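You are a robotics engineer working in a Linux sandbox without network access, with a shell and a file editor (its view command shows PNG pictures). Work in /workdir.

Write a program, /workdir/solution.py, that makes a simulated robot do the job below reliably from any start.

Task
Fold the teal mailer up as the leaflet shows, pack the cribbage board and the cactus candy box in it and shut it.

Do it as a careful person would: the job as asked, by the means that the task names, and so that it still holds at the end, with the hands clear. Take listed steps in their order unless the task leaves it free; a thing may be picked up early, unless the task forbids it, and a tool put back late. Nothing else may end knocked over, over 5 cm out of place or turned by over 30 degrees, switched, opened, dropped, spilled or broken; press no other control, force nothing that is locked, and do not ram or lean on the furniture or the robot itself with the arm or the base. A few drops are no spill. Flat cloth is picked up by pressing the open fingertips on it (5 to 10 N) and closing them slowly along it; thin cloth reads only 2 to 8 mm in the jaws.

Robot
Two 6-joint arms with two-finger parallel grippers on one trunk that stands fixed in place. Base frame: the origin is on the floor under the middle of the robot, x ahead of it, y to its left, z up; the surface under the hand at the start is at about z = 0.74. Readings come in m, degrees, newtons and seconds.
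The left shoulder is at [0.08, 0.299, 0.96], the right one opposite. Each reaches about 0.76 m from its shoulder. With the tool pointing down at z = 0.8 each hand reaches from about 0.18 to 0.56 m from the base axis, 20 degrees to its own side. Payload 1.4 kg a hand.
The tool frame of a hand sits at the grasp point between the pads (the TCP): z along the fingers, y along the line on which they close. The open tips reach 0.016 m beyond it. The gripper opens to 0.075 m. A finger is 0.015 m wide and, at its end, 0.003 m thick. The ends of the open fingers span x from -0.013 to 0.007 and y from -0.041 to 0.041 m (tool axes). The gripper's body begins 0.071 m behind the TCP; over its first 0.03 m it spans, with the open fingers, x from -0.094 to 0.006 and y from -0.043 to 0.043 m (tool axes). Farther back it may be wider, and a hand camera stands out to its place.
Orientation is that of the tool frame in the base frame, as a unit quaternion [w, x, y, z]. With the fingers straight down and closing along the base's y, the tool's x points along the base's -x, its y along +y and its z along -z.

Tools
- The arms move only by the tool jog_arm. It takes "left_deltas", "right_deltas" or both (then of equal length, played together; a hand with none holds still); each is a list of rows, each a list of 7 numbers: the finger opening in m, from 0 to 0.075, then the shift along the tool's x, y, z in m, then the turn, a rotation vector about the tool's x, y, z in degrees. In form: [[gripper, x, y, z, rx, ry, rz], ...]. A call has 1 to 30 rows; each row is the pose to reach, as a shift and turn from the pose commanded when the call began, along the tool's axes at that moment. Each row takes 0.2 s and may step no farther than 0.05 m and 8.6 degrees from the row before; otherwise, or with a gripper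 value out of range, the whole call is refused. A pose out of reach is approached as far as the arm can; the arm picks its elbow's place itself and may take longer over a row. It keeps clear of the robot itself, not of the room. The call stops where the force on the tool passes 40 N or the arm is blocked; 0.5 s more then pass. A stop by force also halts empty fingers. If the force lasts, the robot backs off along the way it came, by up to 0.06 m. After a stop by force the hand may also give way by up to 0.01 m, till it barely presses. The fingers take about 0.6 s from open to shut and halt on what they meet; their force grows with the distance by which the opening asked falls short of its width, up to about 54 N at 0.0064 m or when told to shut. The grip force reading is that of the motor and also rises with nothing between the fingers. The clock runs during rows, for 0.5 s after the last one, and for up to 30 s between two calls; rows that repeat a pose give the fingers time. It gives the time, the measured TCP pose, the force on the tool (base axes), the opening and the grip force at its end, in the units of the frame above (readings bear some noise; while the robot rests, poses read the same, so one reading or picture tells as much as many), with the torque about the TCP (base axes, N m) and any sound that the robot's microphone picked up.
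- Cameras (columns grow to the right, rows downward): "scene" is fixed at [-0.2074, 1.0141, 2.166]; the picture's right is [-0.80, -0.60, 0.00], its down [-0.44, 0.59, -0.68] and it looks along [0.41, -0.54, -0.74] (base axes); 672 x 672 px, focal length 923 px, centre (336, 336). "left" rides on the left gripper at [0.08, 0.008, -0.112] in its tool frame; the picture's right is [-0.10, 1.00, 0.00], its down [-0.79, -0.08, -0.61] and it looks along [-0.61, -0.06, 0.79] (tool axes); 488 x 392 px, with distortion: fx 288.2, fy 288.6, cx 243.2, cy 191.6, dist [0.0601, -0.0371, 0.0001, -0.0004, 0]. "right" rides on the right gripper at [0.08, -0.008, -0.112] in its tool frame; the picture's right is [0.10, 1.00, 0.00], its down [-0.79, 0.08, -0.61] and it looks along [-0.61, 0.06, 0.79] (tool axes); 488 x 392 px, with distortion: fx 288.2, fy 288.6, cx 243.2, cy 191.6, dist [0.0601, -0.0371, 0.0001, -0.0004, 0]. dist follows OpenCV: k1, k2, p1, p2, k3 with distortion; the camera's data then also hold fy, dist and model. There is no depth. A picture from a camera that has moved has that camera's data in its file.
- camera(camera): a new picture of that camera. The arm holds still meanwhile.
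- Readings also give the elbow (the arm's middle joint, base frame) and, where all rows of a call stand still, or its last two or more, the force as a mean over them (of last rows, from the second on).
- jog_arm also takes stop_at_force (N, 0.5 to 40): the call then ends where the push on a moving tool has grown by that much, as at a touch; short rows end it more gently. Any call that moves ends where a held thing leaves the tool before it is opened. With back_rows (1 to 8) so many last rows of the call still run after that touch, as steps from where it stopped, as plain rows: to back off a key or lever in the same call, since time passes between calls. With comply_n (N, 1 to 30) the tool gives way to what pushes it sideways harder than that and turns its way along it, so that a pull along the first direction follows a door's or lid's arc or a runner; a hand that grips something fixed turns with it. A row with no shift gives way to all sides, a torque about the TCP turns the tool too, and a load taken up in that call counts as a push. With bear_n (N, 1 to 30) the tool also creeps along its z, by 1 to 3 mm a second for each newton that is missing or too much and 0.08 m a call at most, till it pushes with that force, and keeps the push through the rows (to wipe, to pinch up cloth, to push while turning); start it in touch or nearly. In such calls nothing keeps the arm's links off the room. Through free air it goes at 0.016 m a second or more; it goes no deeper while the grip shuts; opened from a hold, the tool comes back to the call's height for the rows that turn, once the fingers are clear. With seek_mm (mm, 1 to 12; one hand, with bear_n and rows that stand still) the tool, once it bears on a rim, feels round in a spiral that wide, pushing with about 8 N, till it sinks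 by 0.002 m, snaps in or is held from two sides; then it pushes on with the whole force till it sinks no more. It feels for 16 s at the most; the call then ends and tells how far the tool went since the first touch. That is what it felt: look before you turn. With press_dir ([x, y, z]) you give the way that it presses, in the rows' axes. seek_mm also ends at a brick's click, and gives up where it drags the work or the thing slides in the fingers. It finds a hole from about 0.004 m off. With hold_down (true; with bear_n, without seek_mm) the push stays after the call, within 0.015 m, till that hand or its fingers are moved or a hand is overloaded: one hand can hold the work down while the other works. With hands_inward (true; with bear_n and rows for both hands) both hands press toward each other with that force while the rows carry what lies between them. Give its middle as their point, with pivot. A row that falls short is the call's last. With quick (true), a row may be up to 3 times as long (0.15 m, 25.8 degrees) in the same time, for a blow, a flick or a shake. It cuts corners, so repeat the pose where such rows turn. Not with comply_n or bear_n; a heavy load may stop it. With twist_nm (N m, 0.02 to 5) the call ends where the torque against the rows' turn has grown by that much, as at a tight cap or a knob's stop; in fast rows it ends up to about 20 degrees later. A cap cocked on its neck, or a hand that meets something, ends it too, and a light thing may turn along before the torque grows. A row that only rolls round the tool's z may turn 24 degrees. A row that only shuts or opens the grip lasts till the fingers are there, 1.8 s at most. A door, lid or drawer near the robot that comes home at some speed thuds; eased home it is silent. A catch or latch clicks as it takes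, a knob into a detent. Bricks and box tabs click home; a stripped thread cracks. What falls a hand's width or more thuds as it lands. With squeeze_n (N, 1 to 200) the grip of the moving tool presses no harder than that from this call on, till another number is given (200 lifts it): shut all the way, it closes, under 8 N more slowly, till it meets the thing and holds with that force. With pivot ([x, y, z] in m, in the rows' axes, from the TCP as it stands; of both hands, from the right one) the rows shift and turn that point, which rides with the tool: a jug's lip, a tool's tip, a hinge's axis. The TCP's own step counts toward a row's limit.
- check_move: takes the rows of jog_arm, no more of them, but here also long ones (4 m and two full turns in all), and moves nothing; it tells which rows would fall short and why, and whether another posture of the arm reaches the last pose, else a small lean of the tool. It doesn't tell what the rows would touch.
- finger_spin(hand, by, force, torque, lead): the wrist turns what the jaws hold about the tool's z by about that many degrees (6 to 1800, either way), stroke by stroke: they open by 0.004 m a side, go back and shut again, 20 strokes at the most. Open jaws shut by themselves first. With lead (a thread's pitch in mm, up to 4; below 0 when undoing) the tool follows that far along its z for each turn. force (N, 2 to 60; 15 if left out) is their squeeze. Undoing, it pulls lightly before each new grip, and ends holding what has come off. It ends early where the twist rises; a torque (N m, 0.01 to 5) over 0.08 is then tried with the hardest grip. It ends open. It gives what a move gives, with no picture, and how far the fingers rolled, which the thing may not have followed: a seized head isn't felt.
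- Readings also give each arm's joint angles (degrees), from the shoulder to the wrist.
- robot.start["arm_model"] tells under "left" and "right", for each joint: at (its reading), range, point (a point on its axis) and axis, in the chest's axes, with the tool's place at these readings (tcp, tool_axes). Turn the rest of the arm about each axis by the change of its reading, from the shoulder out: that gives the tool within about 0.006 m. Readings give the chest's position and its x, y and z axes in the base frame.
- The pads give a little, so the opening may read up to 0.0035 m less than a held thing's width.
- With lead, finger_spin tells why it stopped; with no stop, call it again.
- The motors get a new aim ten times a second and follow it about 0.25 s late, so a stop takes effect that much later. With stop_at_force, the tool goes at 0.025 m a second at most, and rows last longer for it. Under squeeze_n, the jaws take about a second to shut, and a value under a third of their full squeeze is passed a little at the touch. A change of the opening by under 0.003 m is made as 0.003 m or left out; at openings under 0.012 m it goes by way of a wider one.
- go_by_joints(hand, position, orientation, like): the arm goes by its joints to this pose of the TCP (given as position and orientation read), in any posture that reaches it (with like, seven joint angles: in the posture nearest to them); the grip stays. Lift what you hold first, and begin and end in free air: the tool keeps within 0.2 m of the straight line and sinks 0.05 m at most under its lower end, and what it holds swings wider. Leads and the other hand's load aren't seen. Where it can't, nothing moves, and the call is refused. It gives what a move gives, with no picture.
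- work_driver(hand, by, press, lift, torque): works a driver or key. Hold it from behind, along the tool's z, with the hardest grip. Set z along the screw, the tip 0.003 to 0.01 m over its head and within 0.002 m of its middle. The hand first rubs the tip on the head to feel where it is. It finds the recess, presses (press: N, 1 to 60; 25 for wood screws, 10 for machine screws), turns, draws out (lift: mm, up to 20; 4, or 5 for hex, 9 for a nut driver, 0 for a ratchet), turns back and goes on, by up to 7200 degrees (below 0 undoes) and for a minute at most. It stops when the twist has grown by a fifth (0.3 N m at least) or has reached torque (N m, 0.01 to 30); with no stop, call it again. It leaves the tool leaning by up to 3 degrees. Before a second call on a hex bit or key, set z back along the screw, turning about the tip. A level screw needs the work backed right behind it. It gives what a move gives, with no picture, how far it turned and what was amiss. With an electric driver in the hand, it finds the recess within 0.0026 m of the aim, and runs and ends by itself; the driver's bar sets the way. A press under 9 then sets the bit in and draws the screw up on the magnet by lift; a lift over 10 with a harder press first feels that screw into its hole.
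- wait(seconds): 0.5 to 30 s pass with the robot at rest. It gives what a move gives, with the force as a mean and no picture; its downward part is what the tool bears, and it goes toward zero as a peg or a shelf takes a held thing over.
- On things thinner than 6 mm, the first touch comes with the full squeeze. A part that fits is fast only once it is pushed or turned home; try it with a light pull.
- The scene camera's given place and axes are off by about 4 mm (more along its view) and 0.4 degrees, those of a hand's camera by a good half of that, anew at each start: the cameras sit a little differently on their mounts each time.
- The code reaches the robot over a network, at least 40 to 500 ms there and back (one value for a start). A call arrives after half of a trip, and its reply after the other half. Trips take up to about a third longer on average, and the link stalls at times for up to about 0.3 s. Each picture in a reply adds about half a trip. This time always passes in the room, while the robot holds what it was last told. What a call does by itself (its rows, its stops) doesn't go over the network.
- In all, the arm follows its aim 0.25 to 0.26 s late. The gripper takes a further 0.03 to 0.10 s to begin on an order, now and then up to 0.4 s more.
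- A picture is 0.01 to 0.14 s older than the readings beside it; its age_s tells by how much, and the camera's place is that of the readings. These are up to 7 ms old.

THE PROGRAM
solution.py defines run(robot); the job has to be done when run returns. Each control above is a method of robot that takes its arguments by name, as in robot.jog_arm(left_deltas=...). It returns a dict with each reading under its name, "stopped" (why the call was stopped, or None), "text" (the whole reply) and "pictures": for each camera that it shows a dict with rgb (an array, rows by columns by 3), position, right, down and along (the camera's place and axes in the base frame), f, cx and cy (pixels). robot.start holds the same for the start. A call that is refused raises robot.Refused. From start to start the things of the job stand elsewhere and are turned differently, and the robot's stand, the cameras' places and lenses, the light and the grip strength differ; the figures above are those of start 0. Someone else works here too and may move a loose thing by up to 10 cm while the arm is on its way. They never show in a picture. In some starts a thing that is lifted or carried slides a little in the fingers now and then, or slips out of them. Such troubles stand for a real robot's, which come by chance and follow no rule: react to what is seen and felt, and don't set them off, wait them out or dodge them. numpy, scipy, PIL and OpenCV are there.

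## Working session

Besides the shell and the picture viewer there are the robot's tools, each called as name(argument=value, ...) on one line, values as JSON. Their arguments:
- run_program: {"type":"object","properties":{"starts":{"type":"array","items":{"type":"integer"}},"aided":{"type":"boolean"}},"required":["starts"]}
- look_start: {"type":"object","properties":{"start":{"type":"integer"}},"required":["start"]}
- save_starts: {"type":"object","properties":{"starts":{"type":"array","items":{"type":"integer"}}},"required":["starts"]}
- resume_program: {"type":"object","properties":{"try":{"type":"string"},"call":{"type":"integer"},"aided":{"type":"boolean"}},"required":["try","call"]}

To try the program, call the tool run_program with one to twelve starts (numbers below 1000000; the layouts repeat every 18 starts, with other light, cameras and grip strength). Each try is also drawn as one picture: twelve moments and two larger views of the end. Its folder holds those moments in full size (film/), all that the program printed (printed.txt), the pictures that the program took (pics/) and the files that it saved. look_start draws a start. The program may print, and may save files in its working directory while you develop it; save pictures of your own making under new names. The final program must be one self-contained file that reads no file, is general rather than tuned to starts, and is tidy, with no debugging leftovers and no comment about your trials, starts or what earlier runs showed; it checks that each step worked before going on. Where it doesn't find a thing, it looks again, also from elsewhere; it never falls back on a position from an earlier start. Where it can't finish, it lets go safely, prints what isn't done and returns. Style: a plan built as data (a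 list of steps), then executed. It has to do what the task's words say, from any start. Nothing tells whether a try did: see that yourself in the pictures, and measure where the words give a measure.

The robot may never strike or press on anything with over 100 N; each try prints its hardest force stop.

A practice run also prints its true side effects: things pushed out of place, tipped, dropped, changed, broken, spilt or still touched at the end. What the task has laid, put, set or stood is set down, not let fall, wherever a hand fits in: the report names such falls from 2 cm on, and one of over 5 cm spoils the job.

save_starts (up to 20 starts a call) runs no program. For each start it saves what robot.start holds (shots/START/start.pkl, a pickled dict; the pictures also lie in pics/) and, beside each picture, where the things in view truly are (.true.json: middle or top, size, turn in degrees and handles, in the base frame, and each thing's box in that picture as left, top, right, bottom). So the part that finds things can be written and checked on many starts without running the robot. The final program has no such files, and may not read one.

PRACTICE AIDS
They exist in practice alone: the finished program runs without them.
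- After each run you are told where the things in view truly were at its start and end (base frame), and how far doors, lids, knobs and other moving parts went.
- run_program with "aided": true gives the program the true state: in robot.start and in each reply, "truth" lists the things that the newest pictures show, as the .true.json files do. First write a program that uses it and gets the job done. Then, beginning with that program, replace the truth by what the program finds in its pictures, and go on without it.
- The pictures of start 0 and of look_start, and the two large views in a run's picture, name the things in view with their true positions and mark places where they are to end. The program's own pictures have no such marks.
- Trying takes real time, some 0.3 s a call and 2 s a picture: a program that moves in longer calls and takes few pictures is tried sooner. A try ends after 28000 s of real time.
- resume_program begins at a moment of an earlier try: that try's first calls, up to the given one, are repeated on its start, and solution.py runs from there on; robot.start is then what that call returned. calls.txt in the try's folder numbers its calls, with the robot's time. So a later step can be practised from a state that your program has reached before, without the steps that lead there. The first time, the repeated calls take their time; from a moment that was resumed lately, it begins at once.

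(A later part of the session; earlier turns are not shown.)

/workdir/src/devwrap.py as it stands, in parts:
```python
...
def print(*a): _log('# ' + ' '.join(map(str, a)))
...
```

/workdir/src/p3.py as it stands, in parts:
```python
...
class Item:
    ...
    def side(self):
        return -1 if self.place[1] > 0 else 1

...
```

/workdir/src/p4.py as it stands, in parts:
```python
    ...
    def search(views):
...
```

run_program(starts=[134,122,121,118,132,152], aided=true)

```text
start 134: the program ran to its end; ended at 1369 s after 964 calls; force stops 1, the hardest at 40 N; side effects: none; picture: runs/139_start134/film.png
truly, at the start (base frame, m): teal mailer middle [0.293, 0.074, 0.741], turned -88.0 degrees; cribbage board middle [0.526, 0.346, 0.748], turned -117.0 degrees; teal mailer inside top [0.297, 0.074, 0.743], turned -88.0 degrees; cactus candy box middle [0.349, -0.303, 0.749], turned 143.0 degrees; teal mailer right outer wall middle [0.297, -0.046, 0.741], turned to -0.0 degrees (shut 90.0, open 0.0); teal mailer right wall top middle [0.298, -0.081, 0.741], turned to -0.0 degrees (shut 90.0, open 0.0); teal mailer right front ear middle [0.215, -0.037, 0.741], turned to -0.0 degrees (shut 90.0, open 0.0); teal mailer right inner wall middle [0.3, -0.115, 0.741], turned to -0.0 degrees (shut 90.0, open 0.0); teal mailer right back ear middle [0.378, -0.031, 0.741], turned to 0.0 degrees (shut 90.0, open 0.0); teal mailer front wall middle [0.21, 0.071, 0.741], turned to 0.0 degrees (shut 90.0, open 0.0); teal mailer back wall middle [0.376, 0.077, 0.741], turned to -0.0 degrees (shut 90.0, open 0.0); teal mailer right lid wing middle [0.461, -0.02, 0.741], turned to 0.0 degrees (shut 90.0, open 0.0); teal mailer lid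 middle [0.457, 0.08, 0.741], turned to -0.0 degrees (shut 90.0, open 0.0); teal mailer left front ear middle [0.207, 0.178, 0.741], turned to -0.0 degrees (shut 90.0, open 0.0); teal mailer left outer wall middle [0.288, 0.194, 0.741], turned to -0.0 degrees (shut 90.0, open 0.0); teal mailer left back ear middle [0.37, 0.184, 0.741], turned to 0.0 degrees (shut 90.0, open 0.0)
truly, at the end (base frame, m): teal mailer left wall top middle [0.37, 0.137, 0.804], turned to 93.8 degrees (shut 90.0, open 0.0); teal mailer left outer wall middle [0.37, 0.141, 0.773], turned to 89.6 degrees (shut 90.0, open 0.0); teal mailer left lid wing middle [0.371, 0.129, 0.779], turned to 89.4 degrees (shut 90.0, open 0.0); teal mailer left inner wall middle [0.37, 0.134, 0.773], turned to 85.5 degrees (shut 90.0, open 0.0); mailer leaflet middle [0.572, -0.361, 0.873], turned -95.0 degrees; teal mailer lid middle [0.369, 0.052, 0.802], turned to 91.4 degrees (shut 90.0, open 0.0); teal mailer front wall middle [0.317, 0.053, 0.773], turned to 89.2 degrees (shut 90.0, open 0.0); teal mailer tuck flap middle [0.32, 0.053, 0.772], turned to 88.2 degrees (shut 90.0, open 0.0); teal mailer right wall top middle [0.367, -0.033, 0.805], turned to 90.3 degrees (shut 90.0, open 0.0); teal mailer right outer wall middle [0.367, -0.036, 0.773], turned to 89.6 degrees (shut 90.0, open 0.0); teal mailer right inner wall middle [0.367, -0.029, 0.774], turned to 89.1 degrees (shut 90.0, open 0.0); teal mailer back wall middle [0.419, 0.051, 0.773], turned to 91.2 degrees (shut 90.0, open 0.0); teal mailer right lid wing middle [0.368, -0.024, 0.779], turned to 91.6 degrees (shut 90.0, open 0.0)
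truly, parts that move: teal mailer right outer wall turns from 90 (shut) to 0 (open) degrees: -0 at the start, -0.2 to 91 on the way, 89.6 at the end; teal mailer right wall top turns from 90 (shut) to 0 (open) degrees: -0 at the start, -0 to 92 on the way, 90.3 at the end; teal mailer right front ear turns from 90 (shut) to 0 (open) degrees: -0 at the start, -8.4 to 160.3 on the way, 89.4 at the end; teal mailer right inner wall turns from 90 (shut) to 0 (open) degrees: -0 at the start, -0.1 to 110.9 on the way, 89.1 at the end; teal mailer right back ear turns from 90 (shut) to 0 (open) degrees: 0 at the start, -5.8 to 148.5 on the way, 89.4 at the end; teal mailer front wall turns from 90 (shut) to 0 (open) degrees: 0 at the start, 0 to 140.6 on the way, 89.2 at the end; teal mailer back wall turns from 90 (shut) to 0 (open) degrees: -0 at the start, -0 to 138.6 on the way, 91.2 at the end; teal mailer right lid wing turns from 90 (shut) to 0 (open) degrees: 0 at the start, 0 to 154.1 on the way, 91.6 at the end
DONE
box[362 52 -91] err[-6 0 -0] fr=89 ba=93 li=89 fl=87 lfe=90 lbe=90 lo=89 lt=87(94) li=91(86) lw=90 rfe=90 rbe=90 ro=90 rt=86(90) ri=91 rw=93

start 122: the program ran to its end; ended at 992 s after 829 calls; force stops 0; side effects: none; picture: runs/139_start122/film.png
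truly, at the start (base frame, m): teal mailer middle [0.421, 0.043, 0.741], turned -109.0 degrees; cribbage board middle [0.648, 0.306, 0.748], turned -80.0 degrees; teal mailer inside top [0.425, 0.042, 0.743], turned -109.0 degrees; cactus candy box middle [0.542, -0.253, 0.749], turned -55.0 degrees; teal mailer right inner wall middle [0.358, -0.135, 0.741], turned to -0.0 degrees (shut 90.0, open 0.0); teal mailer right wall top middle [0.37, -0.103, 0.741], turned to -0.0 degrees (shut 90.0, open 0.0); teal mailer left inner wall middle [0.484, 0.221, 0.741], turned to -0.0 degrees (shut 90.0, open 0.0); teal mailer left front ear middle [0.38, 0.172, 0.741], turned to -0.0 degrees (shut 90.0, open 0.0)
truly, at the end (base frame, m): teal mailer middle [0.376, 0.032, 0.741], turned -87.0 degrees; cribbage board middle [0.354, 0.397, 0.748], turned -180.0 degrees; cactus candy box middle [0.361, -0.419, 0.749], turned 180.0 degrees; teal mailer left inner wall middle [0.367, 0.22, 0.743], turned to 0.5 degrees (shut 90.0, open 0.0); teal mailer left front ear middle [0.316, 0.137, 0.771], turned to -0.7 degrees (shut 90.0, open 0.0); teal mailer left lid wing middle [0.441, 0.135, 0.853], turned to 0.7 degrees (shut 90.0, open 0.0); teal mailer left wall top middle [0.369, 0.186, 0.742], turned to 0.8 degrees (shut 90.0, open 0.0); teal mailer left outer wall middle [0.371, 0.152, 0.742], turned to 0.4 degrees (shut 90.0, open 0.0); teal mailer left back ear middle [0.428, 0.142, 0.771], turned to 0.1 degrees (shut 90.0, open 0.0); teal mailer right wall top middle [0.382, -0.095, 0.794], turned to 47.5 degrees (shut 90.0, open 0.0); teal mailer tuck flap middle [0.459, 0.035, 0.93], turned to -0.0 degrees (shut 90.0, open 0.0); teal mailer right inner wall middle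 [0.381, -0.065, 0.805], turned to 67.0 degrees (shut 90.0, open 0.0); teal mailer lid middle [0.446, 0.035, 0.853], turned to 0.1 degrees (shut 90.0, open 0.0); teal mailer front wall middle [0.321, 0.029, 0.772], turned to 83.6 degrees (shut 90.0, open 0.0); teal mailer right lid wing middle [0.45, -0.065, 0.853], turned to 0.6 degrees (shut 90.0, open 0.0); teal mailer right outer wall middle [0.381, -0.076, 0.766], turned to 51.2 degrees (shut 90.0, open 0.0)
truly, parts that move: teal mailer right inner wall turns from 90 (shut) to 0 (open) degrees: -0 at the start, -0.1 to 113.5 on the way, 67 at the end; teal mailer right wall top turns from 90 (shut) to 0 (open) degrees: -0 at the start, -0.1 to 82.7 on the way, 47.5 at the end; teal mailer left inner wall turns from 90 (shut) to 0 (open) degrees: -0 at the start, -0 to 0.7 on the way, 0.5 at the end; teal mailer left front ear turns from 90 (shut) to 0 (open) degrees: -0 at the start, -8.5 to -0 on the way, -0.7 at the end; teal mailer left wall top turns from 90 (shut) to 0 (open) degrees: -0 at the start, -0 to 3.6 on the way, 0.8 at the end; teal mailer left outer wall turns from 90 (shut) to 0 (open) degrees: -0 at the start, -0 to 2.8 on the way, 0.4 at the end; teal mailer front wall turns from 90 (shut) to 0 (open) degrees: 0 at the start, 0 to 140.6 on the way, 83.6 at the end; teal mailer left back ear turns from 90 (shut) to 0 (open) degrees: 0 at the start, -5.6 to 7.1 on the way, 0.1 at the end
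not done: roll the right side wall over
box[380 50 -87] err[4 18 -0] fr=83 ba=80 li=2 lfe=-3 rfe=69(88) rbe=73(88) ro=51 rt=56(48) ri=60(67) rw=3(1)

start 121: the program ran to its end; ended at 1125 s after 1083 calls; force stops 1, the hardest at 40 N; side effects: none; picture: runs/139_start121/film.png
truly, at the start (base frame, m): teal mailer middle [0.426, -0.079, 0.741], turned -61.0 degrees; cribbage board middle [0.692, 0.246, 0.748], turned -132.0 degrees; teal mailer inside top [0.43, -0.077, 0.743], turned -61.0 degrees; cactus candy box middle [0.417, -0.363, 0.749], turned 53.0 degrees; teal mailer right front ear middle [0.407, -0.213, 0.741], turned to -0.0 degrees (shut 90.0, open 0.0); teal mailer left inner wall middle [0.335, 0.086, 0.741], turned to -0.0 degrees (shut 90.0, open 0.0)
truly, at the end (base frame, m): teal mailer middle [0.353, 0.055, 0.741], turned -92.0 degrees; teal mailer left wall top middle [0.356, 0.14, 0.804], turned to 93.6 degrees (shut 90.0, open 0.0); teal mailer left outer wall middle [0.356, 0.143, 0.773], turned to 89.6 degrees (shut 90.0, open 0.0); teal mailer left lid wing middle [0.357, 0.132, 0.779], turned to 89.9 degrees (shut 90.0, open 0.0); teal mailer left inner wall middle [0.356, 0.136, 0.773], turned to 85.7 degrees (shut 90.0, open 0.0); teal mailer lid middle [0.353, 0.055, 0.802], turned to 91.4 degrees (shut 90.0, open 0.0); teal mailer front wall middle [0.301, 0.057, 0.773], turned to 89.2 degrees (shut 90.0, open 0.0); teal mailer tuck flap middle [0.304, 0.057, 0.772], turned to 88.2 degrees (shut 90.0, open 0.0); teal mailer right wall top middle [0.35, -0.03, 0.804], turned to 90.5 degrees (shut 90.0, open 0.0); teal mailer right outer wall middle [0.35, -0.033, 0.773], turned to 89.6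 degrees (shut 90.0, open 0.0); teal mailer back wall middle [0.404, 0.053, 0.773], turned to 91.2 degrees (shut 90.0, open 0.0); teal mailer right inner wall middle [0.35, -0.026, 0.774], turned to 88.9 degrees (shut 90.0, open 0.0); teal mailer right lid wing middle [0.352, -0.022, 0.779], turned to 89.1 degrees (shut 90.0, open 0.0); mailer leaflet middle [0.669, -0.336, 0.873], turned -92.0 degrees
truly, parts that move: teal mailer right front ear turns from 90 (shut) to 0 (open) degrees: -0 at the start, -9.3 to 156.2 on the way, 89.4 at the end; teal mailer left inner wall turns from 90 (shut) to 0 (open) degrees: -0 at the start, -0.1 to 109.7 on the way, 85.7 at the end; teal mailer left wall top turns from 90 (shut) to 0 (open) degrees: -0 at the start, -0.1 to 99.1 on the way, 93.6 at the end; teal mailer left back ear turns from 90 (shut) to 0 (open) degrees: 0 at the start, -3.1 to 151.6 on the way, 89.5 at the end; teal mailer left outer wall turns from 90 (shut) to 0 (open) degrees: -0 at the start, -0 to 90.4 on the way, 89.6 at the end; teal mailer left lid wing turns from 90 (shut) to 0 (open) degrees: 0 at the start, -0.9 to 151.8 on the way, 89.9 at the end; teal mailer left front ear turns from 90 (shut) to 0 (open) degrees: -0 at the start, -9.3 to 147.4 on the way, 89.4 at the end; teal mailer back wall turns from 90 (shut) to 0 (open) degrees: -0 at the start, -0 to 137.8 on the way, 91.2 at the end
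DONE
box[352 54 -92] err[-1 -1 -0] fr=90 ba=92 li=91 fl=87 lfe=90 lbe=89 lo=89 lt=87(94) li=91(86) lw=91 rfe=90 rbe=90 ro=90 rt=86(90) ri=91 rw=89

start 118: the program ran to its end; ended at 1026 s after 927 calls; force stops 0; side effects: none; picture: runs/139_start118/film.png
truly, at the start (base frame, m): teal mailer middle [0.47, 0.033, 0.741], turned 47.0 degrees; cribbage board middle [0.316, 0.357, 0.748], turned -155.0 degrees; teal mailer inside top [0.467, 0.036, 0.743], turned 47.0 degrees; cactus candy box middle [0.323, -0.207, 0.749], turned 82.0 degrees; teal mailer left inner wall middle [0.342, -0.105, 0.741], turned to -0.0 degrees (shut 90.0, open 0.0); teal mailer left wall top middle [0.365, -0.081, 0.741], turned to -0.0 degrees (shut 90.0, open 0.0); teal mailer left outer wall middle [0.388, -0.055, 0.741], turned to -0.0 degrees (shut 90.0, open 0.0); teal mailer left back ear middle [0.337, 0.01, 0.741], turned to 0.0 degrees (shut 90.0, open 0.0); teal mailer left front ear middle [0.457, -0.101, 0.741], turned to -0.0 degrees (shut 90.0, open 0.0); teal mailer tuck flap middle [0.292, 0.197, 0.741], turned to -0.0 degrees (shut 90.0, open 0.0); teal mailer lid middle [0.349, 0.145, 0.741], turned to -0.0 degrees (shut 90.0, open 0.0); teal mailer right lid wing middle [0.417, 0.218, 0.741], turned to 0.0 degrees (shut 90.0, open 0.0); teal mailer left lid wing middle [0.281, 0.071, 0.741], turned to 0.0 degrees (shut 90.0, open 0.0); teal mailer back wall middle [0.408, 0.09, 0.741], turned to -0.0 degrees (shut 90.0, open 0.0); teal mailer right back ear middle [0.483, 0.168, 0.741], turned to 0.0 degrees (shut 90.0, open 0.0); teal mailer front wall middle [0.53, -0.023, 0.741], turned to 0.0 degrees (shut 90.0, open 0.0)
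truly, at the end (base frame, m): teal mailer left wall top middle [0.367, 0.142, 0.804], turned to 92.4 degrees (shut 90.0, open 0.0); teal mailer left outer wall middle [0.367, 0.146, 0.773], turned to 89.6 degrees (shut 90.0, open 0.0); teal mailer left lid wing middle [0.368, 0.134, 0.779], turned to 89.9 degrees (shut 90.0, open 0.0); teal mailer left inner wall middle [0.367, 0.139, 0.774], turned to 86.9 degrees (shut 90.0, open 0.0); teal mailer lid middle [0.367, 0.057, 0.802], turned to 91.4 degrees (shut 90.0, open 0.0); mailer leaflet middle [0.579, -0.329, 0.873], turned -84.0 degrees; teal mailer front wall middle [0.315, 0.057, 0.773], turned to 89.2 degrees (shut 90.0, open 0.0); teal mailer tuck flap middle [0.318, 0.057, 0.772], turned to 88.2 degrees (shut 90.0, open 0.0); teal mailer right wall top middle [0.367, -0.028, 0.805], turned to 90.1 degrees (shut 90.0, open 0.0); teal mailer right outer wall middle [0.367, -0.031, 0.773], turned to 89.6 degrees (shut 90.0, open 0.0); teal mailer back wall middle [0.417, 0.057, 0.773], turned to 91.2 degrees (shut 90.0, open 0.0); teal mailer right inner wall middle [0.367, -0.024, 0.774], turned to 89.2 degrees (shut 90.0, open 0.0); teal mailer right lid wing middle [0.368, -0.02, 0.779], turned to 89.1 degrees (shut 90.0, open 0.0)
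truly, parts that move: teal mailer left inner wall turns from 90 (shut) to 0 (open) degrees: -0 at the start, -0.1 to 106.3 on the way, 86.9 at the end; teal mailer left wall top turns from 90 (shut) to 0 (open) degrees: -0 at the start, -0.1 to 98.9 on the way, 92.4 at the end; teal mailer left outer wall turns from 90 (shut) to 0 (open) degrees: -0 at the start, -0 to 90.4 on the way, 89.6 at the end; teal mailer left back ear turns from 90 (shut) to 0 (open) degrees: 0 at the start, -5.4 to 147.8 on the way, 89.5 at the end; teal mailer left front ear turns from 90 (shut) to 0 (open) degrees: -0 at the start, -6 to 156.1 on the way, 89.4 at the end; teal mailer tuck flap turns from 90 (shut) to 0 (open) degrees: -0 at the start, -0 to 129.9 on the way, 88.2 at the end; teal mailer lid turns from 90 (shut) to 0 (open) degrees: -0 at the start, -4.1 to 91.5 on the way, 91.4 at the end; teal mailer right lid wing turns from 90 (shut) to 0 (open) degrees: 0 at the start, 0 to 150.6 on the way, 89.1 at the end
DONE
box[365 52 -90] err[-2 -5 -0] fr=89 ba=92 li=91 fl=88 lfe=90 lbe=90 lo=90 lt=87(92) li=91(87) lw=90 rfe=90 rbe=90 ro=90 rt=86(90) ri=91 rw=92(89)

start 132: the program ran to its end; ended at 1540 s after 974 calls; force stops 2, the hardest at 40 N; side effects: none; picture: runs/139_start132/film.png
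truly, at the start (base frame, m): teal mailer middle [0.421, 0.165, 0.741], turned -108.0 degrees; cribbage board middle [0.591, 0.437, 0.748], turned -14.0 degrees; teal mailer inside top [0.425, 0.164, 0.743], turned -108.0 degrees; cactus candy box middle [0.407, -0.287, 0.749], turned 177.0 degrees; mailer leaflet middle [0.645, -0.3, 0.873], turned -84.0 degrees; teal mailer left front ear middle [0.376, 0.293, 0.741], turned to -0.0 degrees (shut 90.0, open 0.0); teal mailer left inner wall middle [0.479, 0.345, 0.741], turned to -0.0 degrees (shut 90.0, open 0.0); teal mailer left wall top middle [0.468, 0.313, 0.741], turned to -0.0 degrees (shut 90.0, open 0.0); teal mailer left outer wall middle [0.458, 0.28, 0.741], turned to -0.0 degrees (shut 90.0, open 0.0); teal mailer front wall middle [0.343, 0.191, 0.741], turned to 0.0 degrees (shut 90.0, open 0.0); teal mailer right inner wall middle [0.364, -0.014, 0.741], turned to -0.0 degrees (shut 90.0, open 0.0)
truly, at the end (base frame, m): teal mailer left wall top middle [0.364, 0.128, 0.804], turned to 91.0 degrees (shut 90.0, open 0.0); teal mailer left outer wall middle [0.364, 0.132, 0.773], turned to 89.6 degrees (shut 90.0, open 0.0); teal mailer left lid wing middle [0.365, 0.12, 0.779], turned to 90.0 degrees (shut 90.0, open 0.0); teal mailer left inner wall middle [0.364, 0.124, 0.774], turned to 88.3 degrees (shut 90.0, open 0.0); teal mailer lid middle [0.362, 0.043, 0.802], turned to 91.4 degrees (shut 90.0, open 0.0); teal mailer front wall middle [0.31, 0.044, 0.773], turned to 89.2 degrees (shut 90.0, open 0.0); teal mailer tuck flap middle [0.313, 0.044, 0.772], turned to 88.2 degrees (shut 90.0, open 0.0); teal mailer right wall top middle [0.361, -0.042, 0.804], turned to 92.7 degrees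 (shut 90.0, open 0.0); teal mailer back wall middle [0.413, 0.042, 0.773], turned to 91.2 degrees (shut 90.0, open 0.0); teal mailer right outer wall middle [0.36, -0.045, 0.773], turned to 89.6 degrees (shut 90.0, open 0.0); teal mailer right inner wall middle [0.361, -0.038, 0.774], turned to 86.6 degrees (shut 90.0, open 0.0); teal mailer right lid wing middle [0.362, -0.034, 0.779], turned to 89.5 degrees (shut 90.0, open 0.0); mailer leaflet middle [0.645, -0.3, 0.873], turned -84.0 degrees
truly, parts that move: teal mailer left front ear turns from 90 (shut) to 0 (open) degrees: -0 at the start, -10.8 to 157.1 on the way, 89.4 at the end; teal mailer left inner wall turns from 90 (shut) to 0 (open) degrees: -0 at the start, -0.1 to 110.2 on the way, 88.3 at the end; teal mailer left wall top turns from 90 (shut) to 0 (open) degrees: -0 at the start, -0.1 to 99.2 on the way, 91 at the end; teal mailer left outer wall turns from 90 (shut) to 0 (open) degrees: -0 at the start, -0 to 90.4 on the way, 89.6 at the end; teal mailer front wall turns from 90 (shut) to 0 (open) degrees: 0 at the start, 0 to 141.7 on the way, 89.2 at the end; teal mailer right inner wall turns from 90 (shut) to 0 (open) degrees: -0 at the start, -0.1 to 110.8 on the way, 86.6 at the end; teal mailer left back ear turns from 90 (shut) to 0 (open) degrees: 0 at the start, -8.8 to 148.8 on the way, 89.5 at the end; teal mailer right front ear turns from 90 (shut) to 0 (open) degrees: -0 at the start, -10.8 to 149.2 on the way, 89.4 at the end
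DONE
box[357 57 -91] err[-5 14 0] fr=89 ba=93 li=91 fl=88 lfe=90 lbe=90 lo=90 lt=86(91) li=91(88) lw=91 rfe=90 rbe=90 ro=90 rt=86(93) ri=91(87) rw=92(90)

start 152: the program ran to its end; ended at 1078 s after 904 calls; force stops 0; side effects: none; picture: runs/139_start152/film.png
truly, at the start (base frame, m): teal mailer middle [0.292, 0.074, 0.741], turned -88.0 degrees; cribbage board middle [0.526, 0.346, 0.748], turned -117.0 degrees; teal mailer inside top [0.296, 0.074, 0.743], turned -88.0 degrees; cactus candy box middle [0.349, -0.303, 0.749], turned 143.0 degrees; teal mailer right wall top middle [0.298, -0.081, 0.741], turned to -0.0 degrees (shut 90.0, open 0.0); teal mailer right outer wall middle [0.297, -0.046, 0.741], turned to -0.0 degrees (shut 90.0, open 0.0); teal mailer right inner wall middle [0.3, -0.115, 0.741], turned to -0.0 degrees (shut 90.0, open 0.0); teal mailer right front ear middle [0.215, -0.037, 0.741], turned to -0.0 degrees (shut 90.0, open 0.0); teal mailer right back ear middle [0.378, -0.03, 0.741], turned to 0.0 degrees (shut 90.0, open 0.0); teal mailer front wall middle [0.21, 0.071, 0.741], turned to 0.0 degrees (shut 90.0, open 0.0); teal mailer back wall middle [0.376, 0.077, 0.741], turned to -0.0 degrees (shut 90.0, open 0.0); teal mailer right lid wing middle [0.461, -0.02, 0.741], turned to 0.0 degrees (shut 90.0, open 0.0); teal mailer lid middle [0.457, 0.08, 0.741], turned to -0.0 degrees (shut 90.0, open 0.0); teal mailer left front ear middle [0.207, 0.178, 0.741], turned to -0.0 degrees (shut 90.0, open 0.0); teal mailer left inner wall middle [0.285, 0.263, 0.741], turned to -0.0 degrees (shut 90.0, open 0.0); teal mailer left outer wall middle [0.288, 0.194, 0.741], turned to -0.0 degrees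 (shut 90.0, open 0.0)
truly, at the end (base frame, m): teal mailer left wall top middle [0.365, 0.124, 0.804], turned to 90.9 degrees (shut 90.0, open 0.0); teal mailer left outer wall middle [0.365, 0.127, 0.773], turned to 89.6 degrees (shut 90.0, open 0.0); teal mailer left inner wall middle [0.365, 0.12, 0.774], turned to 88.5 degrees (shut 90.0, open 0.0); teal mailer left lid wing middle [0.366, 0.115, 0.779], turned to 91.0 degrees (shut 90.0, open 0.0); mailer leaflet middle [0.572, -0.36, 0.873], turned -95.0 degrees; teal mailer lid middle [0.362, 0.039, 0.802], turned to 91.4 degrees (shut 90.0, open 0.0); teal mailer right wall top middle [0.359, -0.046, 0.805], turned to 89.3 degrees (shut 90.0, open 0.0); teal mailer front wall middle [0.31, 0.041, 0.773], turned to 89.2 degrees (shut 90.0, open 0.0); teal mailer tuck flap middle [0.313, 0.041, 0.772], turned to 88.2 degrees (shut 90.0, open 0.0); teal mailer right outer wall middle [0.359, -0.049, 0.773], turned to 89.6 degrees (shut 90.0, open 0.0); teal mailer right inner wall middle [0.359, -0.042, 0.774], turned to 90.1 degrees (shut 90.0, open 0.0); teal mailer right lid wing middle [0.361, -0.038, 0.779], turned to 89.1 degrees (shut 90.0, open 0.0); teal mailer back wall middle [0.413, 0.037, 0.773], turned to 91.2 degrees (shut 90.0, open 0.0)
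truly, parts that move: teal mailer right wall top turns from 90 (shut) to 0 (open) degrees: -0 at the start, -0.1 to 94.5 on the way, 89.3 at the end; teal mailer right outer wall turns from 90 (shut) to 0 (open) degrees: -0 at the start, -0.8 to 90.6 on the way, 89.6 at the end; teal mailer right inner wall turns from 90 (shut) to 0 (open) degrees: -0 at the start, -0.2 to 110.2 on the way, 90.1 at the end; teal mailer right front ear turns from 90 (shut) to 0 (open) degrees: -0 at the start, -13.5 to 158.7 on the way, 89.4 at the end; teal mailer right back ear turns from 90 (shut) to 0 (open) degrees: 0 at the start, -6.7 to 150.6 on the way, 89.4 at the end; teal mailer front wall turns from 90 (shut) to 0 (open) degrees: 0 at the start, 0 to 142.9 on the way, 89.2 at the end; teal mailer back wall turns from 90 (shut) to 0 (open) degrees: -0 at the start, -0 to 139.2 on the way, 91.2 at the end; teal mailer right lid wing turns from 90 (shut) to 0 (open) degrees: 0 at the start, 0 to 147.8 on the way, 89.1 at the end
DONE
box[367 47 -93] err[5 8 -1] fr=89 ba=93 li=90 fl=87 lfe=90 lbe=90 lo=89 lt=86(91) li=91(88) lw=82(91) rfe=90 rbe=90 ro=89 rt=86(89) ri=91 rw=87
```

```bash
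cd /workdir; ./sm 139; W=170 ./lg 139_start122 0 2000 | sed -n '/== roll the right/,$p' | grep -E "^==|TROUBLE|inspect|LOOK.*BAD" | cut -c1-170
```

```text
139_start118 t=1026 real=924 cpu=141 fmai0 pcba17 +39 sbip61 b86 +86 +107 lfw126 +161 +183 +207 rfw229 mfwsu251 rbw278 mbwsu321 fRbe348 fRfe387 rRsw413 b475 pRt502 <click511> fLbe527 fLfe578 rLsw604 <click649> pLt658 pcb695 +726 fLw757 fRw794 btf845 sl885 E927
139_start121 t=1125 real=993 cpu=143 fmai0 pcba17 [!26 a move was stopped: stopped in row 4 (left hand): the arm was blocked ] +41 +57 +79 sbip101 +124 lfw143 +178 +200 +227 +251 sbip275 lfw296 [!312 a move was stopped: stopped in row 4 (left hand): the force on the too] +327 +355 rfw377 mfwsu399 rbw426 mbwsu469 fRbe496 fRfe535 rRsw561 b623 pRt654 <click663> fLbe679 fLfe730 rLsw756 <click799> pLt814 b840 pcb853 +884 fLw915 fRw952 btf1003 sl1043 E1083
139_start122 t=992 real=833 cpu=107 fmai0 b3 b17 pcba17 +33 +57 sbip79 +102 lfw121 +156 +178 +202 rfw224 mfwsu246 rbw273 mbwsu316 fRbe343 fRfe382 rRsw408 +505 +563 +606 +655 fRbe698 rRsw749 E829
139_start132 t=1540 real=1192 cpu=128 fmai0 pcba17 +39 sbip61 lfw84 +119 +146 +170 [!178 a move was stopped: stopped in row 2 (left hand): the force on the too] +193 +223 [!231 a move was stopped: stopped in row 2 (left hand): the force on the too] +246 rfw274 mfwsu298 rbw325 mbwsu368 fRbe395 fRfe434 rRsw460 <click538> pRt555 fLbe578 fLfe629 rLsw655 <click698> pLt707 pcb744 +775 fLw806 fRw843 btf894 sl934 E974
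139_start134 t=1369 real=1098 cpu=126 fmai0 pcba17 +39 sbip61 lfw84 +119 +146 +170 [!190 a move was stopped: stopped in row 2 (left hand): the force on the too] +205 rfw233 mfwsu255 rbw282 mbwsu325 fRbe352 fRfe391 rRsw417 +500 pRt545 <click554> fLbe570 fLfe621 rLsw647 <click680> pLt697 pcb734 +765 fLw796 fRw833 btf884 sl924 E964
139_start152 t=1078 real=918 cpu=127 fmai0 pcba17 +39 sbip61 lfw84 +119 +146 +168 +190 rfw212 mfwsu234 rbw261 mbwsu304 fRbe331 fRfe370 rRsw396 pRt479 <click488> fLbe504 fLfe555 rLsw581 pLt635 <click656> pcb674 +705 fLw736 fRw773 btf824 sl864 E904
== roll the right side wall over | call 408 t=512 real=375 cpu=49 chk=52 | box[366 -28 -75] err[3 14 0] fr=88 ba=69 rfe=92 rbe=88
  inspect ro90>96 rt75>82 ri105>113 274/372 | ro52>47 rt50>50 ri62>63 229/355 | ro20>-1 rt3>1 ri3>0 363/396
== roll the right side wall over | call 505 t=621 real=470 cpu=59 chk=67 | box[388 45 -84] err[4 16 0] fr=79 ba=91 li=2 lfe=-5(-1) lbe=-3 rfe=95(92) rbe=88 rw=2
  inspect ro90>89 rt75>83 ri105>113 257/367 | ro52>50 rt50>54 ri62>59 302/365 | ro20>20 rt3>3 ri3>3 177/448
== roll the right side wall over | call 563 t=684 real=532 cpu=67 chk=78 | box[374 63 -93] err[4 16 0] fr=81 ba=90 li=2 lfe=-4(-1) lbe=3 rfe=105(87) rbe=70(88) ro=50 rt=5
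  inspect ro90>89 rt75>81 ri105>112 282/402 | ro52>51 rt50>51 ri62>63 328/392 | ro20>20 rt3>3 ri3>3 223/436
== roll the right side wall over | call 606 t=733 real=586 cpu=74 chk=87 | box[383 53 -88] err[4 17 0] fr=82 ba=89 li=3(0) lfe=-4(-1) lbe=4 lw=3 rfe=96(88) rbe=69(88) ro=
  inspect ro90>88 rt75>79 ri105>114 293/397 | ro52>51 rt50>53 ri62>62 330/393 | ro20>20 rt3>3 ri3>3 233/433
== roll the right side wall over | call 655 t=790 real=644 cpu=81 chk=97 | box[389 52 -86] err[3 18 0] fr=82 ba=89 li=3(0) lfe=-4(-1) lbe=3 lw=3 rbe=69(89) ro=51 rt=53(48
  inspect ro90>88 rt75>80 ri105>113 291/405 | ro52>52 rt50>53 ri62>62 337/405 | ro20>20 rt3>3 ri3>3 234/446
== fold the right back ear in | call 698 t=838 real=693 cpu=88 chk=105 | box[389 50 -86] err[4 18 0] fr=83 ba=89(92) li=4(0) lbe=3 lw=4(1) rbe=68(88) ro=52 rt=53(48) ri=6
  inspect rbe88>89 231/290 | rbe60>64 235/302 | rbe30>31 231/315 | rbe0>9 230/299
== roll the right side wall over | call 749 t=905 real=757 cpu=98 chk=117 | box[354 -33 -95] err[3 16 0] fr=90 ba=76 ro=51 rt=50(46) ri=61(66)
  inspect ro90>90 rt75>82 ri105>112 288/397 | ro52>51 rt50>56 ri62>60 333/390 | ro20>20 rt3>3 ri3>3 226/402
== END | call 829 t=992 real=833 cpu=107 chk=130 | box[380 50 -87] err[4 18 0] fr=83 ba=80 li=2 lfe=-3 rfe=69(88) rbe=73(88) ro=51 rt=56(48) ri=60(67) rw=3(1)
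```

```bash
cd /workdir; W=175 ./lg 139_start122 440 606 | grep -vE "take_hold|let_go|rest |carry|station" | cut -c1-175
```

```text
442 raise_flat_side |r[250 3 61] e[1 -1 -2] F[-2 -1 0] 
443 LOOK r 106/197 r[10 -3 -1] box[379 50 -85] err[6 25 1] fr=84 ba=90 li=-3(0) lbe=-6(-1) lo=0 rfe=92 rbe=88 rw=3
445 raise_flat_side |l[-36 55 8] e[3 -4 1] F[2 -2 1] g2.0/55 |r[235 3 22] e[-1 -1 0] F[0 0 0] M[377 31 -84 1] lbe=-3
447 raise_flat_side |r[195 3 4] e[0 -1 -2] F[0 1 -1] 
449 raise_flat_side |l[-39 59 -2] e[0 0 -3] F[-2 0 2] g2.0/55 M[380 32 -86 0] 
451 lean_back_wall |l[-39 62 -3] e[0 3 -4] F[0 -1 2] g2.0/56 ba=84 lbe=0
453 raise_flat_side |r[77 -6 107] e[-1 -2 0] F[-1 2 0] 
454 LOOK r 102/165 r[-5 0 1] box[382 46 -87] err[0 14 0] fr=84 ba=83 lbe=-2(0) rfe=92 rbe=88 ro=92(0) rt=13(0) ri=10(1) rw=2
456 raise_flat_side |r[69 -12 105] e[-1 -1 0] F[0 1 0] g50.0/0 
458 raise_flat_side |r[52 -17 64] e[5 -6 -8] F[2 -1 -1] g50.0/0 
459 LOOK r 117/182 r[0 -2 1] box[384 46 -87] err[2 14 0] fr=82 ba=83 lw=-2(1) rfe=95(92) rbe=88 ro=93(0) rt=58(0) ri=35(1)
461 roll_side |r[46 -21 45] e[6 -7 -8] F[1 -1 0] g50.0/0 
463 roll_side |r[44 -14 27] e[5 -7 -6] F[2 0 1] g50.0/0 
465 roll_side |r[44 -9 13] e[5 -6 -6] F[1 -1 0] g50.0/0 
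467 lean_back_wall |l[-45 55 -3] e[0 1 -4] F[0 2 4] g2.0/55 ba=92
469 roll_side |r[76 -4 18] e[3 -1 -2] F[0 1 0] g34.0/0 
470 LOOK r 39/51 r[1 -2 -1] box[385 47 -86] err[4 16 0] fr=82 ba=89 lw=-2(1) rfe=95(92) rbe=88 ro=90(0) rt=85(0) ri=68(1)
472 roll_side |r[81 -4 19] e[0 -1 -1] F[-1 0 0] g18.2/0 
474 rock_side |r[84 -3 19] e[0 0 -1] F[-1 0 -1] g13.3/0 
476 rock_side |r[84 -3 19] e[0 0 -1] F[0 1 0] g10.2/0 
478 rock_side |r[84 -2 7] e[-1 1 1] F[1 0 1] g10.2/0 M[385 29 -84 0] lbe=-2
480 rock_side |r[84 -2 20] e[0 1 0] F[-1 0 -2] g13.3/0 
482 rock_side |r[84 -2 20] e[0 1 0] F[0 0 -1] g10.2/0 fr=81
484 rock_side |r[84 -2 7] e[-1 1 1] F[2 -1 1] g10.2/0 
486 rock_side |r[83 -2 20] e[-1 1 0] F[0 1 -1] g13.3/0 
488 rock_side |r[83 -2 20] e[-1 1 0] F[1 0 -2] g10.2/0 
490 rock_side |r[85 -3 7] e[1 0 1] F[1 0 0] g10.2/0 
492 rock_side |r[83 -3 19] e[-1 0 -1] F[0 0 -1] g13.3/0 
494 rock_side |r[83 -3 20] e[-1 0 0] F[-1 0 0] g10.2/0 rfe=95
496 rock_side |r[84 -3 7] e[0 0 1] F[1 0 1] g10.2/1 rfe=92
498 rock_side |r[84 -3 7] e[-1 0 1] F[1 0 0] g26.2/0 
500 rock_side |r[88 -27 114] e[4 -2 -1] F[-1 0 0] g26.2/0 
503 LOOK rls 364/396 l[1 1 0] r[-4 -6 0] box[388 45 -84] err[4 16 0] fr=79 ba=91 li=2 lfe=-5(-1) lbe=-3 rfe=95(92) rbe=88 rw=2
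  inspect ro90>96 rt75>82 ri105>113 274/372 | ro52>47 rt50>50 ri62>63 229/355 | ro20>-1 rt3>1 ri3>0 363/396
== roll the right side wall over | call 505 t=621 real=470 cpu=59 chk=67 | box[388 45 -84] err[4 16 0] fr=79 ba=91 li=2 lfe=-5(-1) lbe=-3 rfe=95(92) rbe=88 rw=2
  place [385 51 -87] usual (380, 50, -88) strain 0.00
510 LOOK l 55/56 l[0 2 -1] box[389 49 -84] err[6 16 0] fr=79 ba=90 li=2 lfe=-5(-1) lbe=-3(-6) rfe=95(92) rbe=88 rw=2
514 raise_flat_side |r[247 4 63] e[-1 0 0] F[-1 -1 1] 
515 LOOK r 164/188 r[-1 6 1] box[386 48 -85] err[3 15 -1] fr=79 ba=88 lfe=-5(-1) lbe=-3(-5) rfe=95(92) rbe=88
517 raise_flat_side |l[-43 50 8] e[1 -1 2] F[0 -1 2] g2.0/55 |r[237 1 23] e[1 -3 0] F[0 0 1] M[382 34 -85 7] lo=3 lt=4
519 raise_flat_side |r[194 3 5] e[-1 -1 -2] F[0 1 -1] 
521 raise_flat_side |l[-43 49 -4] e[0 -1 -5] F[0 0 4] g2.0/55 M[382 33 -85 0] ro=10 rt=6 ri=5
523 lean_back_wall |l[-46 51 -4] e[-3 0 -5] F[-1 -1 3] g2.0/55 ba=84
525 raise_flat_side |r[78 -5 107] e[0 -1 0] F[1 1 0] M[377 38 -89 0] lbe=0 
526 LOOK r 120/147 r[7 13 -2] box[378 53 -89] err[1 15 0] fr=79 ba=82 lfe=-5(-1) lbe=-3 rfe=95(92) rbe=88 rt=9(6) ri=2(6)
528 raise_flat_side |r[71 -12 105] e[1 -1 0] F[1 0 0] g50.3/0 M[367 45 -96 1] lbe=6 rbe=92 rt=10 ri=8
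530 raise_flat_side |r[46 -9 75] e[0 2 3] F[3 0 2] g50.3/0 rbe=96 rt=70 ri=13
531 LOOK r 124/157 r[6 19 1] box[368 61 -95] err[1 16 1] fr=81 ba=82 li=3 lfe=-5(-1) lbe=2(6) rfe=104(94) rbe=88(96) rt=62(70) ri=21(13)
533 roll_side |r[39 -6 58] e[-2 9 6] F[2 1 2] g50.5/1 rbe=93 rt=78 ri=30
535 roll_side |r[38 -5 35] e[-1 2 2] F[2 0 2] g50.5/1 rt=81 ri=50
537 roll_side |r[39 -4 21] e[0 -1 1] F[2 -1 2] g50.5/1 ri=56
539 lean_back_wall |l[-45 62 -3] e[-4 1 -5] F[0 2 6] g2.0/55 ba=91
541 roll_side |r[74 -2 20] e[1 1 0] F[0 1 0] g33.8/1 ri=72
542 LOOK r 35/62 r[-1 -6 0] box[373 59 -95] err[5 13 0] fr=81 ba=88(91) li=2 lfe=-5(-1) lbe=2(6) rfe=104(94) rbe=88 rt=85 ri=68(72)
  ! {'stopped': 'stopped in row 6 (right hand): the held thing left the tool; the commanded pose is now the measured one', 'stopped in row 6 (right hand)': 'the held thing lef
546 roll_side |r[82 -6 19] e[0 -3 -1] F[-1 0 0] g17.0/4 rt=73 ri=98
  ! {'stopped': 'stopped in row 2 (right hand): the held thing left the tool; the commanded pose is now the measured one', 'stopped in row 2 (right hand)': 'the held thing lef
550 rock_side |r[84 -4 19] e[0 -1 -1] F[0 -1 0] g11.2/2 M[370 47 -94 0] rt=69 ri=109
552 rock_side |r[85 -3 19] e[1 0 -1] F[0 0 0] g9.2/5 
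554 rock_side |r[85 -2 15] e[1 1 9] F[4 -3 6] g9.4/5 
556 rock_side |r[85 -3 7] e[0 0 1] F[1 1 1] g26.4/0 
558 rock_side |r[84 -24 112] e[-1 0 -3] F[0 1 0] g26.4/0 rfe=87 ro=52 rt=46 ri=65
561 LOOK rls 302/365 l[5 2 0] r[2 -3 0] box[374 63 -93] err[4 16 0] fr=81 ba=90 li=2 lfe=-4(-1) lbe=3 rfe=105(87) rbe=70(88) ro=50 rt=54(46) ri=59(65) rw=5(1)
  inspect ro90>89 rt75>83 ri105>113 257/367 | ro52>50 rt50>54 ri62>59 302/365 | ro20>20 rt3>3 ri3>3 177/448
== roll the right side wall over | call 563 t=684 real=532 cpu=67 chk=78 | box[374 63 -93] err[4 16 0] fr=81 ba=90 li=2 lfe=-4(-1) lbe=3 rfe=105(87) rbe=70(88) ro=50 rt=54(46)
  place [386 50 -87] usual (380, 50, -88) strain 0.00
568 LOOK l 43/48 l[-2 1 0] box[381 50 -89] err[4 14 0] fr=81 ba=90 li=2 lfe=-4(-1) lbe=3(6) rfe=105(87) rbe=70(88) ro=50 rt=54(46) ri=59(65) rw=5(1)
572 lean_back_wall |l[-45 57 -4] e[-7 -3 -5] F[-1 -1 5] g2.0/55 ba=83
574 raise_bent_side |r[141 -49 102] e[-2 1 1] F[0 0 1] g65.5/0 
575 LOOK r 184/204 r[2 0 2] box[381 50 -89] err[4 15 0] fr=81 ba=81 li=3(0) lfe=-4(-1) lbe=5 rfe=98(87) rbe=69(88) ro=51 rt=49(46) ri=63 rw=4(1)
577 raise_bent_side |r[69 -14 56] e[6 2 -2] F[2 -1 1] g65.5/0 rfe=92 ro=80
578 LOOK r 101/141 r[1 0 0] box[380 52 -89] err[3 17 0] fr=81 ba=81 li=3(0) lfe=-4(-1) lbe=5 rfe=96(92) rbe=69(88) ro=80 rt=57(48) ri=55(65) rw=4(1)
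580 roll_side |r[43 -17 50] e[2 -3 -2] F[2 -1 1] g50.3/1 ro=85 ri=80
582 roll_side |r[41 -11 29] e[2 -3 -4] F[0 0 0] g50.3/1 rt=54 ri=83
584 roll_side |r[42 -8 15] e[3 -5 -5] F[1 0 1] g50.3/1 rt=58
586 lean_back_wall |l[-42 58 -3] e[-6 -3 -6] F[0 1 6] g2.0/55 ba=91
588 roll_side |r[77 -6 15] e[3 -3 -5] F[-1 0 -1] g33.0/0 ro=88 rt=64 ri=94
589 LOOK r 44/52 r[0 -2 -2] box[382 52 -89] err[5 16 0] fr=81 ba=89 li=3(0) lfe=-4(-1) lbe=5 rfe=96(89) rbe=69(88) rt=85(64) ri=68(94) rw=4(1)
591 roll_side |r[85 -7 17] e[3 -4 -3] F[1 -1 0] g15.6/3 rt=71 ri=102
593 rock_side |r[87 -5 19] e[3 -2 -1] F[1 0 0] g11.2/2 M[380 35 -87 0] rt=68 ri=110
595 rock_side |r[88 -5 19] e[4 -2 -1] F[1 0 -1] g9.4/5 
597 rock_side |r[87 -4 14] e[3 -1 8] F[4 -4 7] g9.4/6 
599 rock_side |r[84 0 10] e[-1 3 4] F[0 -1 1] g25.7/0 lbe=3 ri=100
601 rock_side |r[80 -22 114] e[-4 2 -1] F[0 0 -1] g25.7/0 lt=1 ro=52 rt=48 ri=66
604 LOOK rls 328/392 l[0 2 0] r[0 -1 -1] box[383 53 -88] err[4 17 0] fr=82 ba=89 li=3(0) lfe=-4(-1) lbe=4 lw=3 rfe=96(88) rbe=69(88) ro=51 rt=51(48) ri=63(66) rw=3
  inspect ro90>89 rt75>81 ri105>112 282/402 | ro52>51 rt50>51 ri62>63 328/392 | ro20>20 rt3>3 ri3>3 223/436
== roll the right side wall over | call 606 t=733 real=586 cpu=74 chk=87 | box[383 53 -88] err[4 17 0] fr=82 ba=89 li=3(0) lfe=-4(-1) lbe=4 lw=3 rfe=96(88) rbe=69(88) ro=51 rt
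  place [387 50 -87] usual (380, 50, -88) strain 0.00
```

```bash
cd /workdir; W=175 ./lg 139_start122 408 445 | cut -c1-150; cat > /tmp/t5.py <<'E'
import re,glob,sys
for f in sorted(glob.glob('/workdir/runs/13[2-9]_start*/log.txt')+glob.glob('/workdir/runs/12[3-7]_start*/log.txt')):
    L=open(f).read().split('\n'); out=[]
    for i,l in enumerate(L):
        if 'raise_flat_side' in l and '|l[' in l and '|r[' in l:
            m=re.search(r'M\[\S+ \S+ \S+ (\S+)\]',l); side='R' if re.search(r'\|r\[2\d\d',l) else 'L'
            nxt=' '.join(L[i+1:i+3]); o=re.search(r' %so=(-?\d+)'%side.lower(),nxt)
            out.append(f"{side}{m.group(1) if m else '?'}/{o.group(1) if o else '-'}")
    print(f.split('/')[3][:3]+'_'+f.split('start')[1].split('/')[0],*out,end=' | ')
E
python3 /tmp/t5.py
```

```text
408 rest |r[254 -145 193] e[-1 0 3] F[1 0 -1] 
== roll the right side wall over | call 408 t=512 real=375 cpu=49 chk=52 | box[366 -28 -75] err[3 14 0] fr=88 ba=69 rfe=92 rbe=88
  place [380 50 -88] usual (380, 50, -88) strain 0.00
410 carry |l[-37 -52 2] e[-1 5 1] F[-1 0 0] g2.4/55 
412 carry |l[-115 -17 3] e[5 -3 2] F[2 0 1] g2.4/55 M[368 25 -90 1] 
413 LOOK l 78/99 l[-3 7 -3] box[372 45 -90] err[4 20 0] fr=90 ba=69 rfe=92 rbe=88
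415 let_go |l[-35 -52 0] e[5 -2 2] F[0 0 0] g2.4/55 
417 let_go |l[-36 -52 0] e[4 -1 2] F[0 0 0] g30.3/0 fr=84
419 let_go |l[-77 -49 57] e[0 1 0] F[0 0 0] g30.3/0 
420 LOOK l 106/121 l[-2 0 2] box[372 43 -90] err[5 18 0] fr=86 ba=69 lbe=3(0) rfe=92 rbe=88
422 rest |l[-268 -90 154] e[-1 -3 0] F[1 0 -1] g30.3/0 
424 take_hold |l[-140 85 90] e[1 0 2] F[0 0 0] g30.3/0 
425 LOOK l 88/103 l[-5 1 -2] box[371 41 -90] err[4 16 0] fr=84 ba=69 rfe=92 rbe=88
427 take_hold |l[-134 79 73] e[0 -1 -3] F[0 2 -1] g30.3/0 
429 take_hold |l[-110 63 41] e[-1 2 4] F[-1 0 -1] g30.3/0 
431 take_hold |l[-109 63 40] e[0 2 3] F[0 1 0] g30.3/0 
433 take_hold |l[-108 62 41] e[1 1 4] F[-1 0 1] g1.9/55 ba=75
  place [385 51 -87] usual (380, 50, -88) strain 0.00
435 carry |l[-39 52 3] e[1 1 3] F[-1 -2 2] g1.9/55 
437 carry |l[-45 58 4] e[8 -6 4] F[1 0 2] g1.9/55 M[372 25 -86 2] ba=88
438 LOOK l 58/60 l[-7 8 1] box[380 42 -86] err[8 17 0] fr=84 ba=90 lo=0 rfe=92 rbe=88
440 station |l[-41 51 5] e[6 -7 3] F[1 0 6] g1.9/55 
442 raise_flat_side |r[250 3 61] e[1 -1 -2] F[-2 -1 0] 
443 LOOK r 106/197 r[10 -3 -1] box[379 50 -85] err[6 25 1] fr=84 ba=90 li=-3(0) lbe=-6(-1) lo=0 rfe=92 rbe=88 rw=3
445 raise_flat_side |l[-36 55 8] e[3 -4 1] F[2 -2 1] g2.0/55 |r[235 3 22] e[-1 -1 0] F[0 0 0] M[377 31 -84 1] lbe=-3
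123_32 R9/12 L8/10 | 123_33 R8/11 L7/9 | 123_34 R9/10 L8/9 | 123_35 R9/10 L7/9 | 123_36 R8/11 L7/9 | 123_41 R8/10 L7/10 | 123_45 R9/11 L7/9 | 123_47 R8/11 L8/10 | 124_36 | 125_54 R8/11 L7/9 | 125_55 R9/10 L7/9 | 125_56 R8/11 L7/8 | 125_57 R8/11 L7/9 | 125_58 R8/10 L7/9 | 125_59 R8/10 L7/8 | 125_60 R9/11 L8/9 | 125_61 R8/11 L7/9 | 125_62 R9/12 L7/9 | 125_63 R8/10 L7/10 | 125_64 R9/11 L8/10 | 125_65 R8/10 L7/9 | 127_100 R8/9 L7/9 | 127_103 | 127_104 R9/11 L8/10 | 132_100 R9/11 L8/9 | 132_103 | 132_104 R10/11 | 132_59 R9/11 L7/10 | 132_62 R9/10 L8/10 | 132_64 R8/11 L7/9 | 133_104 R8/11 | 134_104 R8/10 | 135_100 R8/12 | 136_100 | 137_100 | 138_100 R8/11 L7/9 | 138_103 R7/9 L8/9 | 138_104 R8/10 L7/10 | 138_114 R9/11 L7/9 | 138_115 R8/11 L6/8 | 138_116 R5/- R8/10 L8/9 | 139_118 R7/10 L8/10 | 139_121 R8/10 L8/9 | 139_122 R1/- R7/10 | 139_132 R9/11 L7/8 | 139_134 R7/11 L7/9 | 139_152 R7/11 L7/8 | 
```

```bash
cd /workdir; for r in 139_start118 139_start121 139_start132 139_start134 139_start152 138_start103 138_start114; do echo $r; W=130 ./lg $r 0 2000 | grep -E "rock_side \|r|^== (roll|press|work) the right" | grep -E "^==|g(9|10)\.[0-9]/|g2[56]" | sed -E 's/rock_side //; s/\| call.*\]//' | head -10; done 2>&1 | cut -c1-110
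```

```text
139_start118
== roll the right side wall over  fr=88 ba=66 rfe=93 
487 |r[85 -2 21] e[1 1 1] F[0 0 1] g9.9/5 M[402 79 -110 0] ri=110
493 |r[85 -2 12] e[0 1 6] F[2 -1 4] g9.5/2 rt=76 ri=104
495 |r[86 -3 6] e[1 0 0] F[2 0 1] g26.4/0 
497 |r[84 -28 109] e[-1 -4 -6] F[-1 0 0] g26.5/0 
== press the right tab home  fr=83 ba=89 li=3(-0) lbe=8 rfe
139_start121
== roll the right side wall over  fr=88 ba=68 rfe=92 rbe=88
643 |r[85 -4 17] e[1 -1 -3] F[1 0 0] g10.1/1 
645 |r[85 -3 6] e[1 0 0] F[2 -1 2] g9.6/2 rt=80 ri=100
647 |r[84 -4 6] e[-1 -1 0] F[1 -1 1] g25.7/0 
649 |r[82 -24 115] e[-2 1 0] F[1 0 1] g25.7/0 
== press the right tab home  fr=81(84) ba=90 li=3(-0) lbe=5 rb
139_start132
== roll the right side wall over  fr=87 ba=69 lfe=-5(-1) rf
532 |r[86 -2 20] e[2 1 0] F[-2 1 -1] g9.1/16 
534 |r[84 -3 10] e[0 0 4] F[2 -1 1] g9.1/26 rt=77 ri=103
538 |r[84 -2 17] e[0 1 -3] F[1 0 0] g10.1/1 
544 |r[84 -3 17] e[0 0 -3] F[1 0 0] g9.8/3 
548 |r[84 0 12] e[-1 3 6] F[1 -1 5] g9.5/3 M[376 48 -93 0] 
550 |r[84 -1 8] e[0 2 2] F[0 0 1] g25.5/0 
552 |r[82 -25 111] e[-2 0 -4] F[1 0 0] g25.5/0 
== press the right tab home  fr=88 ba=89 li=3(0) lbe=2 rt=
139_start134
== roll the right side wall over  fr=88 ba=70 lw=2 rfe=95 r
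489 |r[85 -4 19] e[1 -1 -1] F[-1 0 0] g9.2/4 ri=111
491 |r[85 -3 15] e[0 0 9] F[3 -2 5] g9.2/3 
493 |r[81 -2 10] e[-3 1 4] F[0 0 1] g26.2/0 ri=97
495 |r[81 -22 112] e[-3 2 -3] F[0 1 0] g26.2/0 rfe=87 ro=52 rt=52 ri=63
== roll the right side wall over  fr=82 ba=90 li=2 lbe=2(5) 
534 |r[87 -5 19] e[3 -2 -1] F[2 0 0] g9.7/1 
536 |r[88 -2 15] e[3 1 9] F[3 -2 4] g9.7/3 rt=78 ri=102
538 |r[84 0 12] e[0 3 6] F[1 -1 0] g25.9/0 
540 |r[80 -23 113] e[-5 1 -2] F[0 0 0] g25.9/0 
139_start152
== roll the right side wall over  fr=88 ba=70 lfe=-4(-1) rfe
466 |r[83 -5 20] e[-1 -2 0] F[0 0 1] g10.1/8 
470 |r[83 -3 15] e[-1 0 9] F[2 -3 5] g9.3/4 
472 |r[85 -4 7] e[1 -1 1] F[1 0 2] g26.2/0 
474 |r[85 -23 113] e[0 1 -2] F[0 0 -1] g26.2/0 rt=73 ri=106
== press the right tab home  fr=84 ba=89 li=3(-0) lbe=2(5) rf
138_start103
== roll the right side wall over  fr=89 ba=66 rfe=92 
669 |r[85 -4 20] e[1 -1 0] F[0 0 1] g9.2/3 rt=69 ri=111
671 |r[84 -2 13] e[0 1 7] F[2 -2 4] g9.2/4 
673 |r[83 -1 14] e[-1 2 8] F[0 0 0] g26.3/0 ri=100
675 |r[85 -24 111] e[0 0 -4] F[1 0 -1] g26.3/0 lbe=6 rfe=87 ro=52 rt=52 ri=63
== roll the right side wall over  fr=83 ba=90 li=2 lbe=7 rfe=
720 |r[85 -2 18] e[1 1 -2] F[1 0 -1] g9.5/2 rt=76
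722 |r[84 0 9] e[0 3 3] F[2 -1 2] g9.5/1 rt=81 ri=100
724 |r[84 1 9] e[-1 4 3] F[1 1 1] g26.6/0 fr=88
726 |r[82 -25 113] e[-2 -1 -2] F[0 1 0] g26.6/0 
138_start114
== roll the right side wall over  fr=88 ba=69 fl=2 lw=3 rbe=8
469 |r[89 -4 19] e[5 -1 -1] F[1 0 1] g9.6/3 ri=111
471 |r[88 -1 12] e[4 3 6] F[4 -1 4] g9.4/3 M[362 53 -95 1] 
473 |r[82 -1 9] e[-2 2 3] F[1 -1 1] g26.4/1 ri=96
475 |r[78 -27 112] e[-6 -3 -3] F[0 0 -2] g26.6/0 rfe=87 ro=52 rt=52 ri=64
== roll the right side wall over  fr=82 ba=92 li=2 lbe=6 rfe=9
512 |r[87 -6 17] e[3 -3 -3] F[0 0 0] g10.2/5 ri=110
514 |r[88 1 15] e[3 4 9] F[2 -2 3] g10.0/4 M[388 41 -81 2] lbe=0 rt=75 ri=105
516 |r[84 -1 9] e[0 2 3] F[1 -1 1] g26.0/0 
518 |r[77 -23 115] e[-7 1 0] F[0 1 0] g26.0/0 
```

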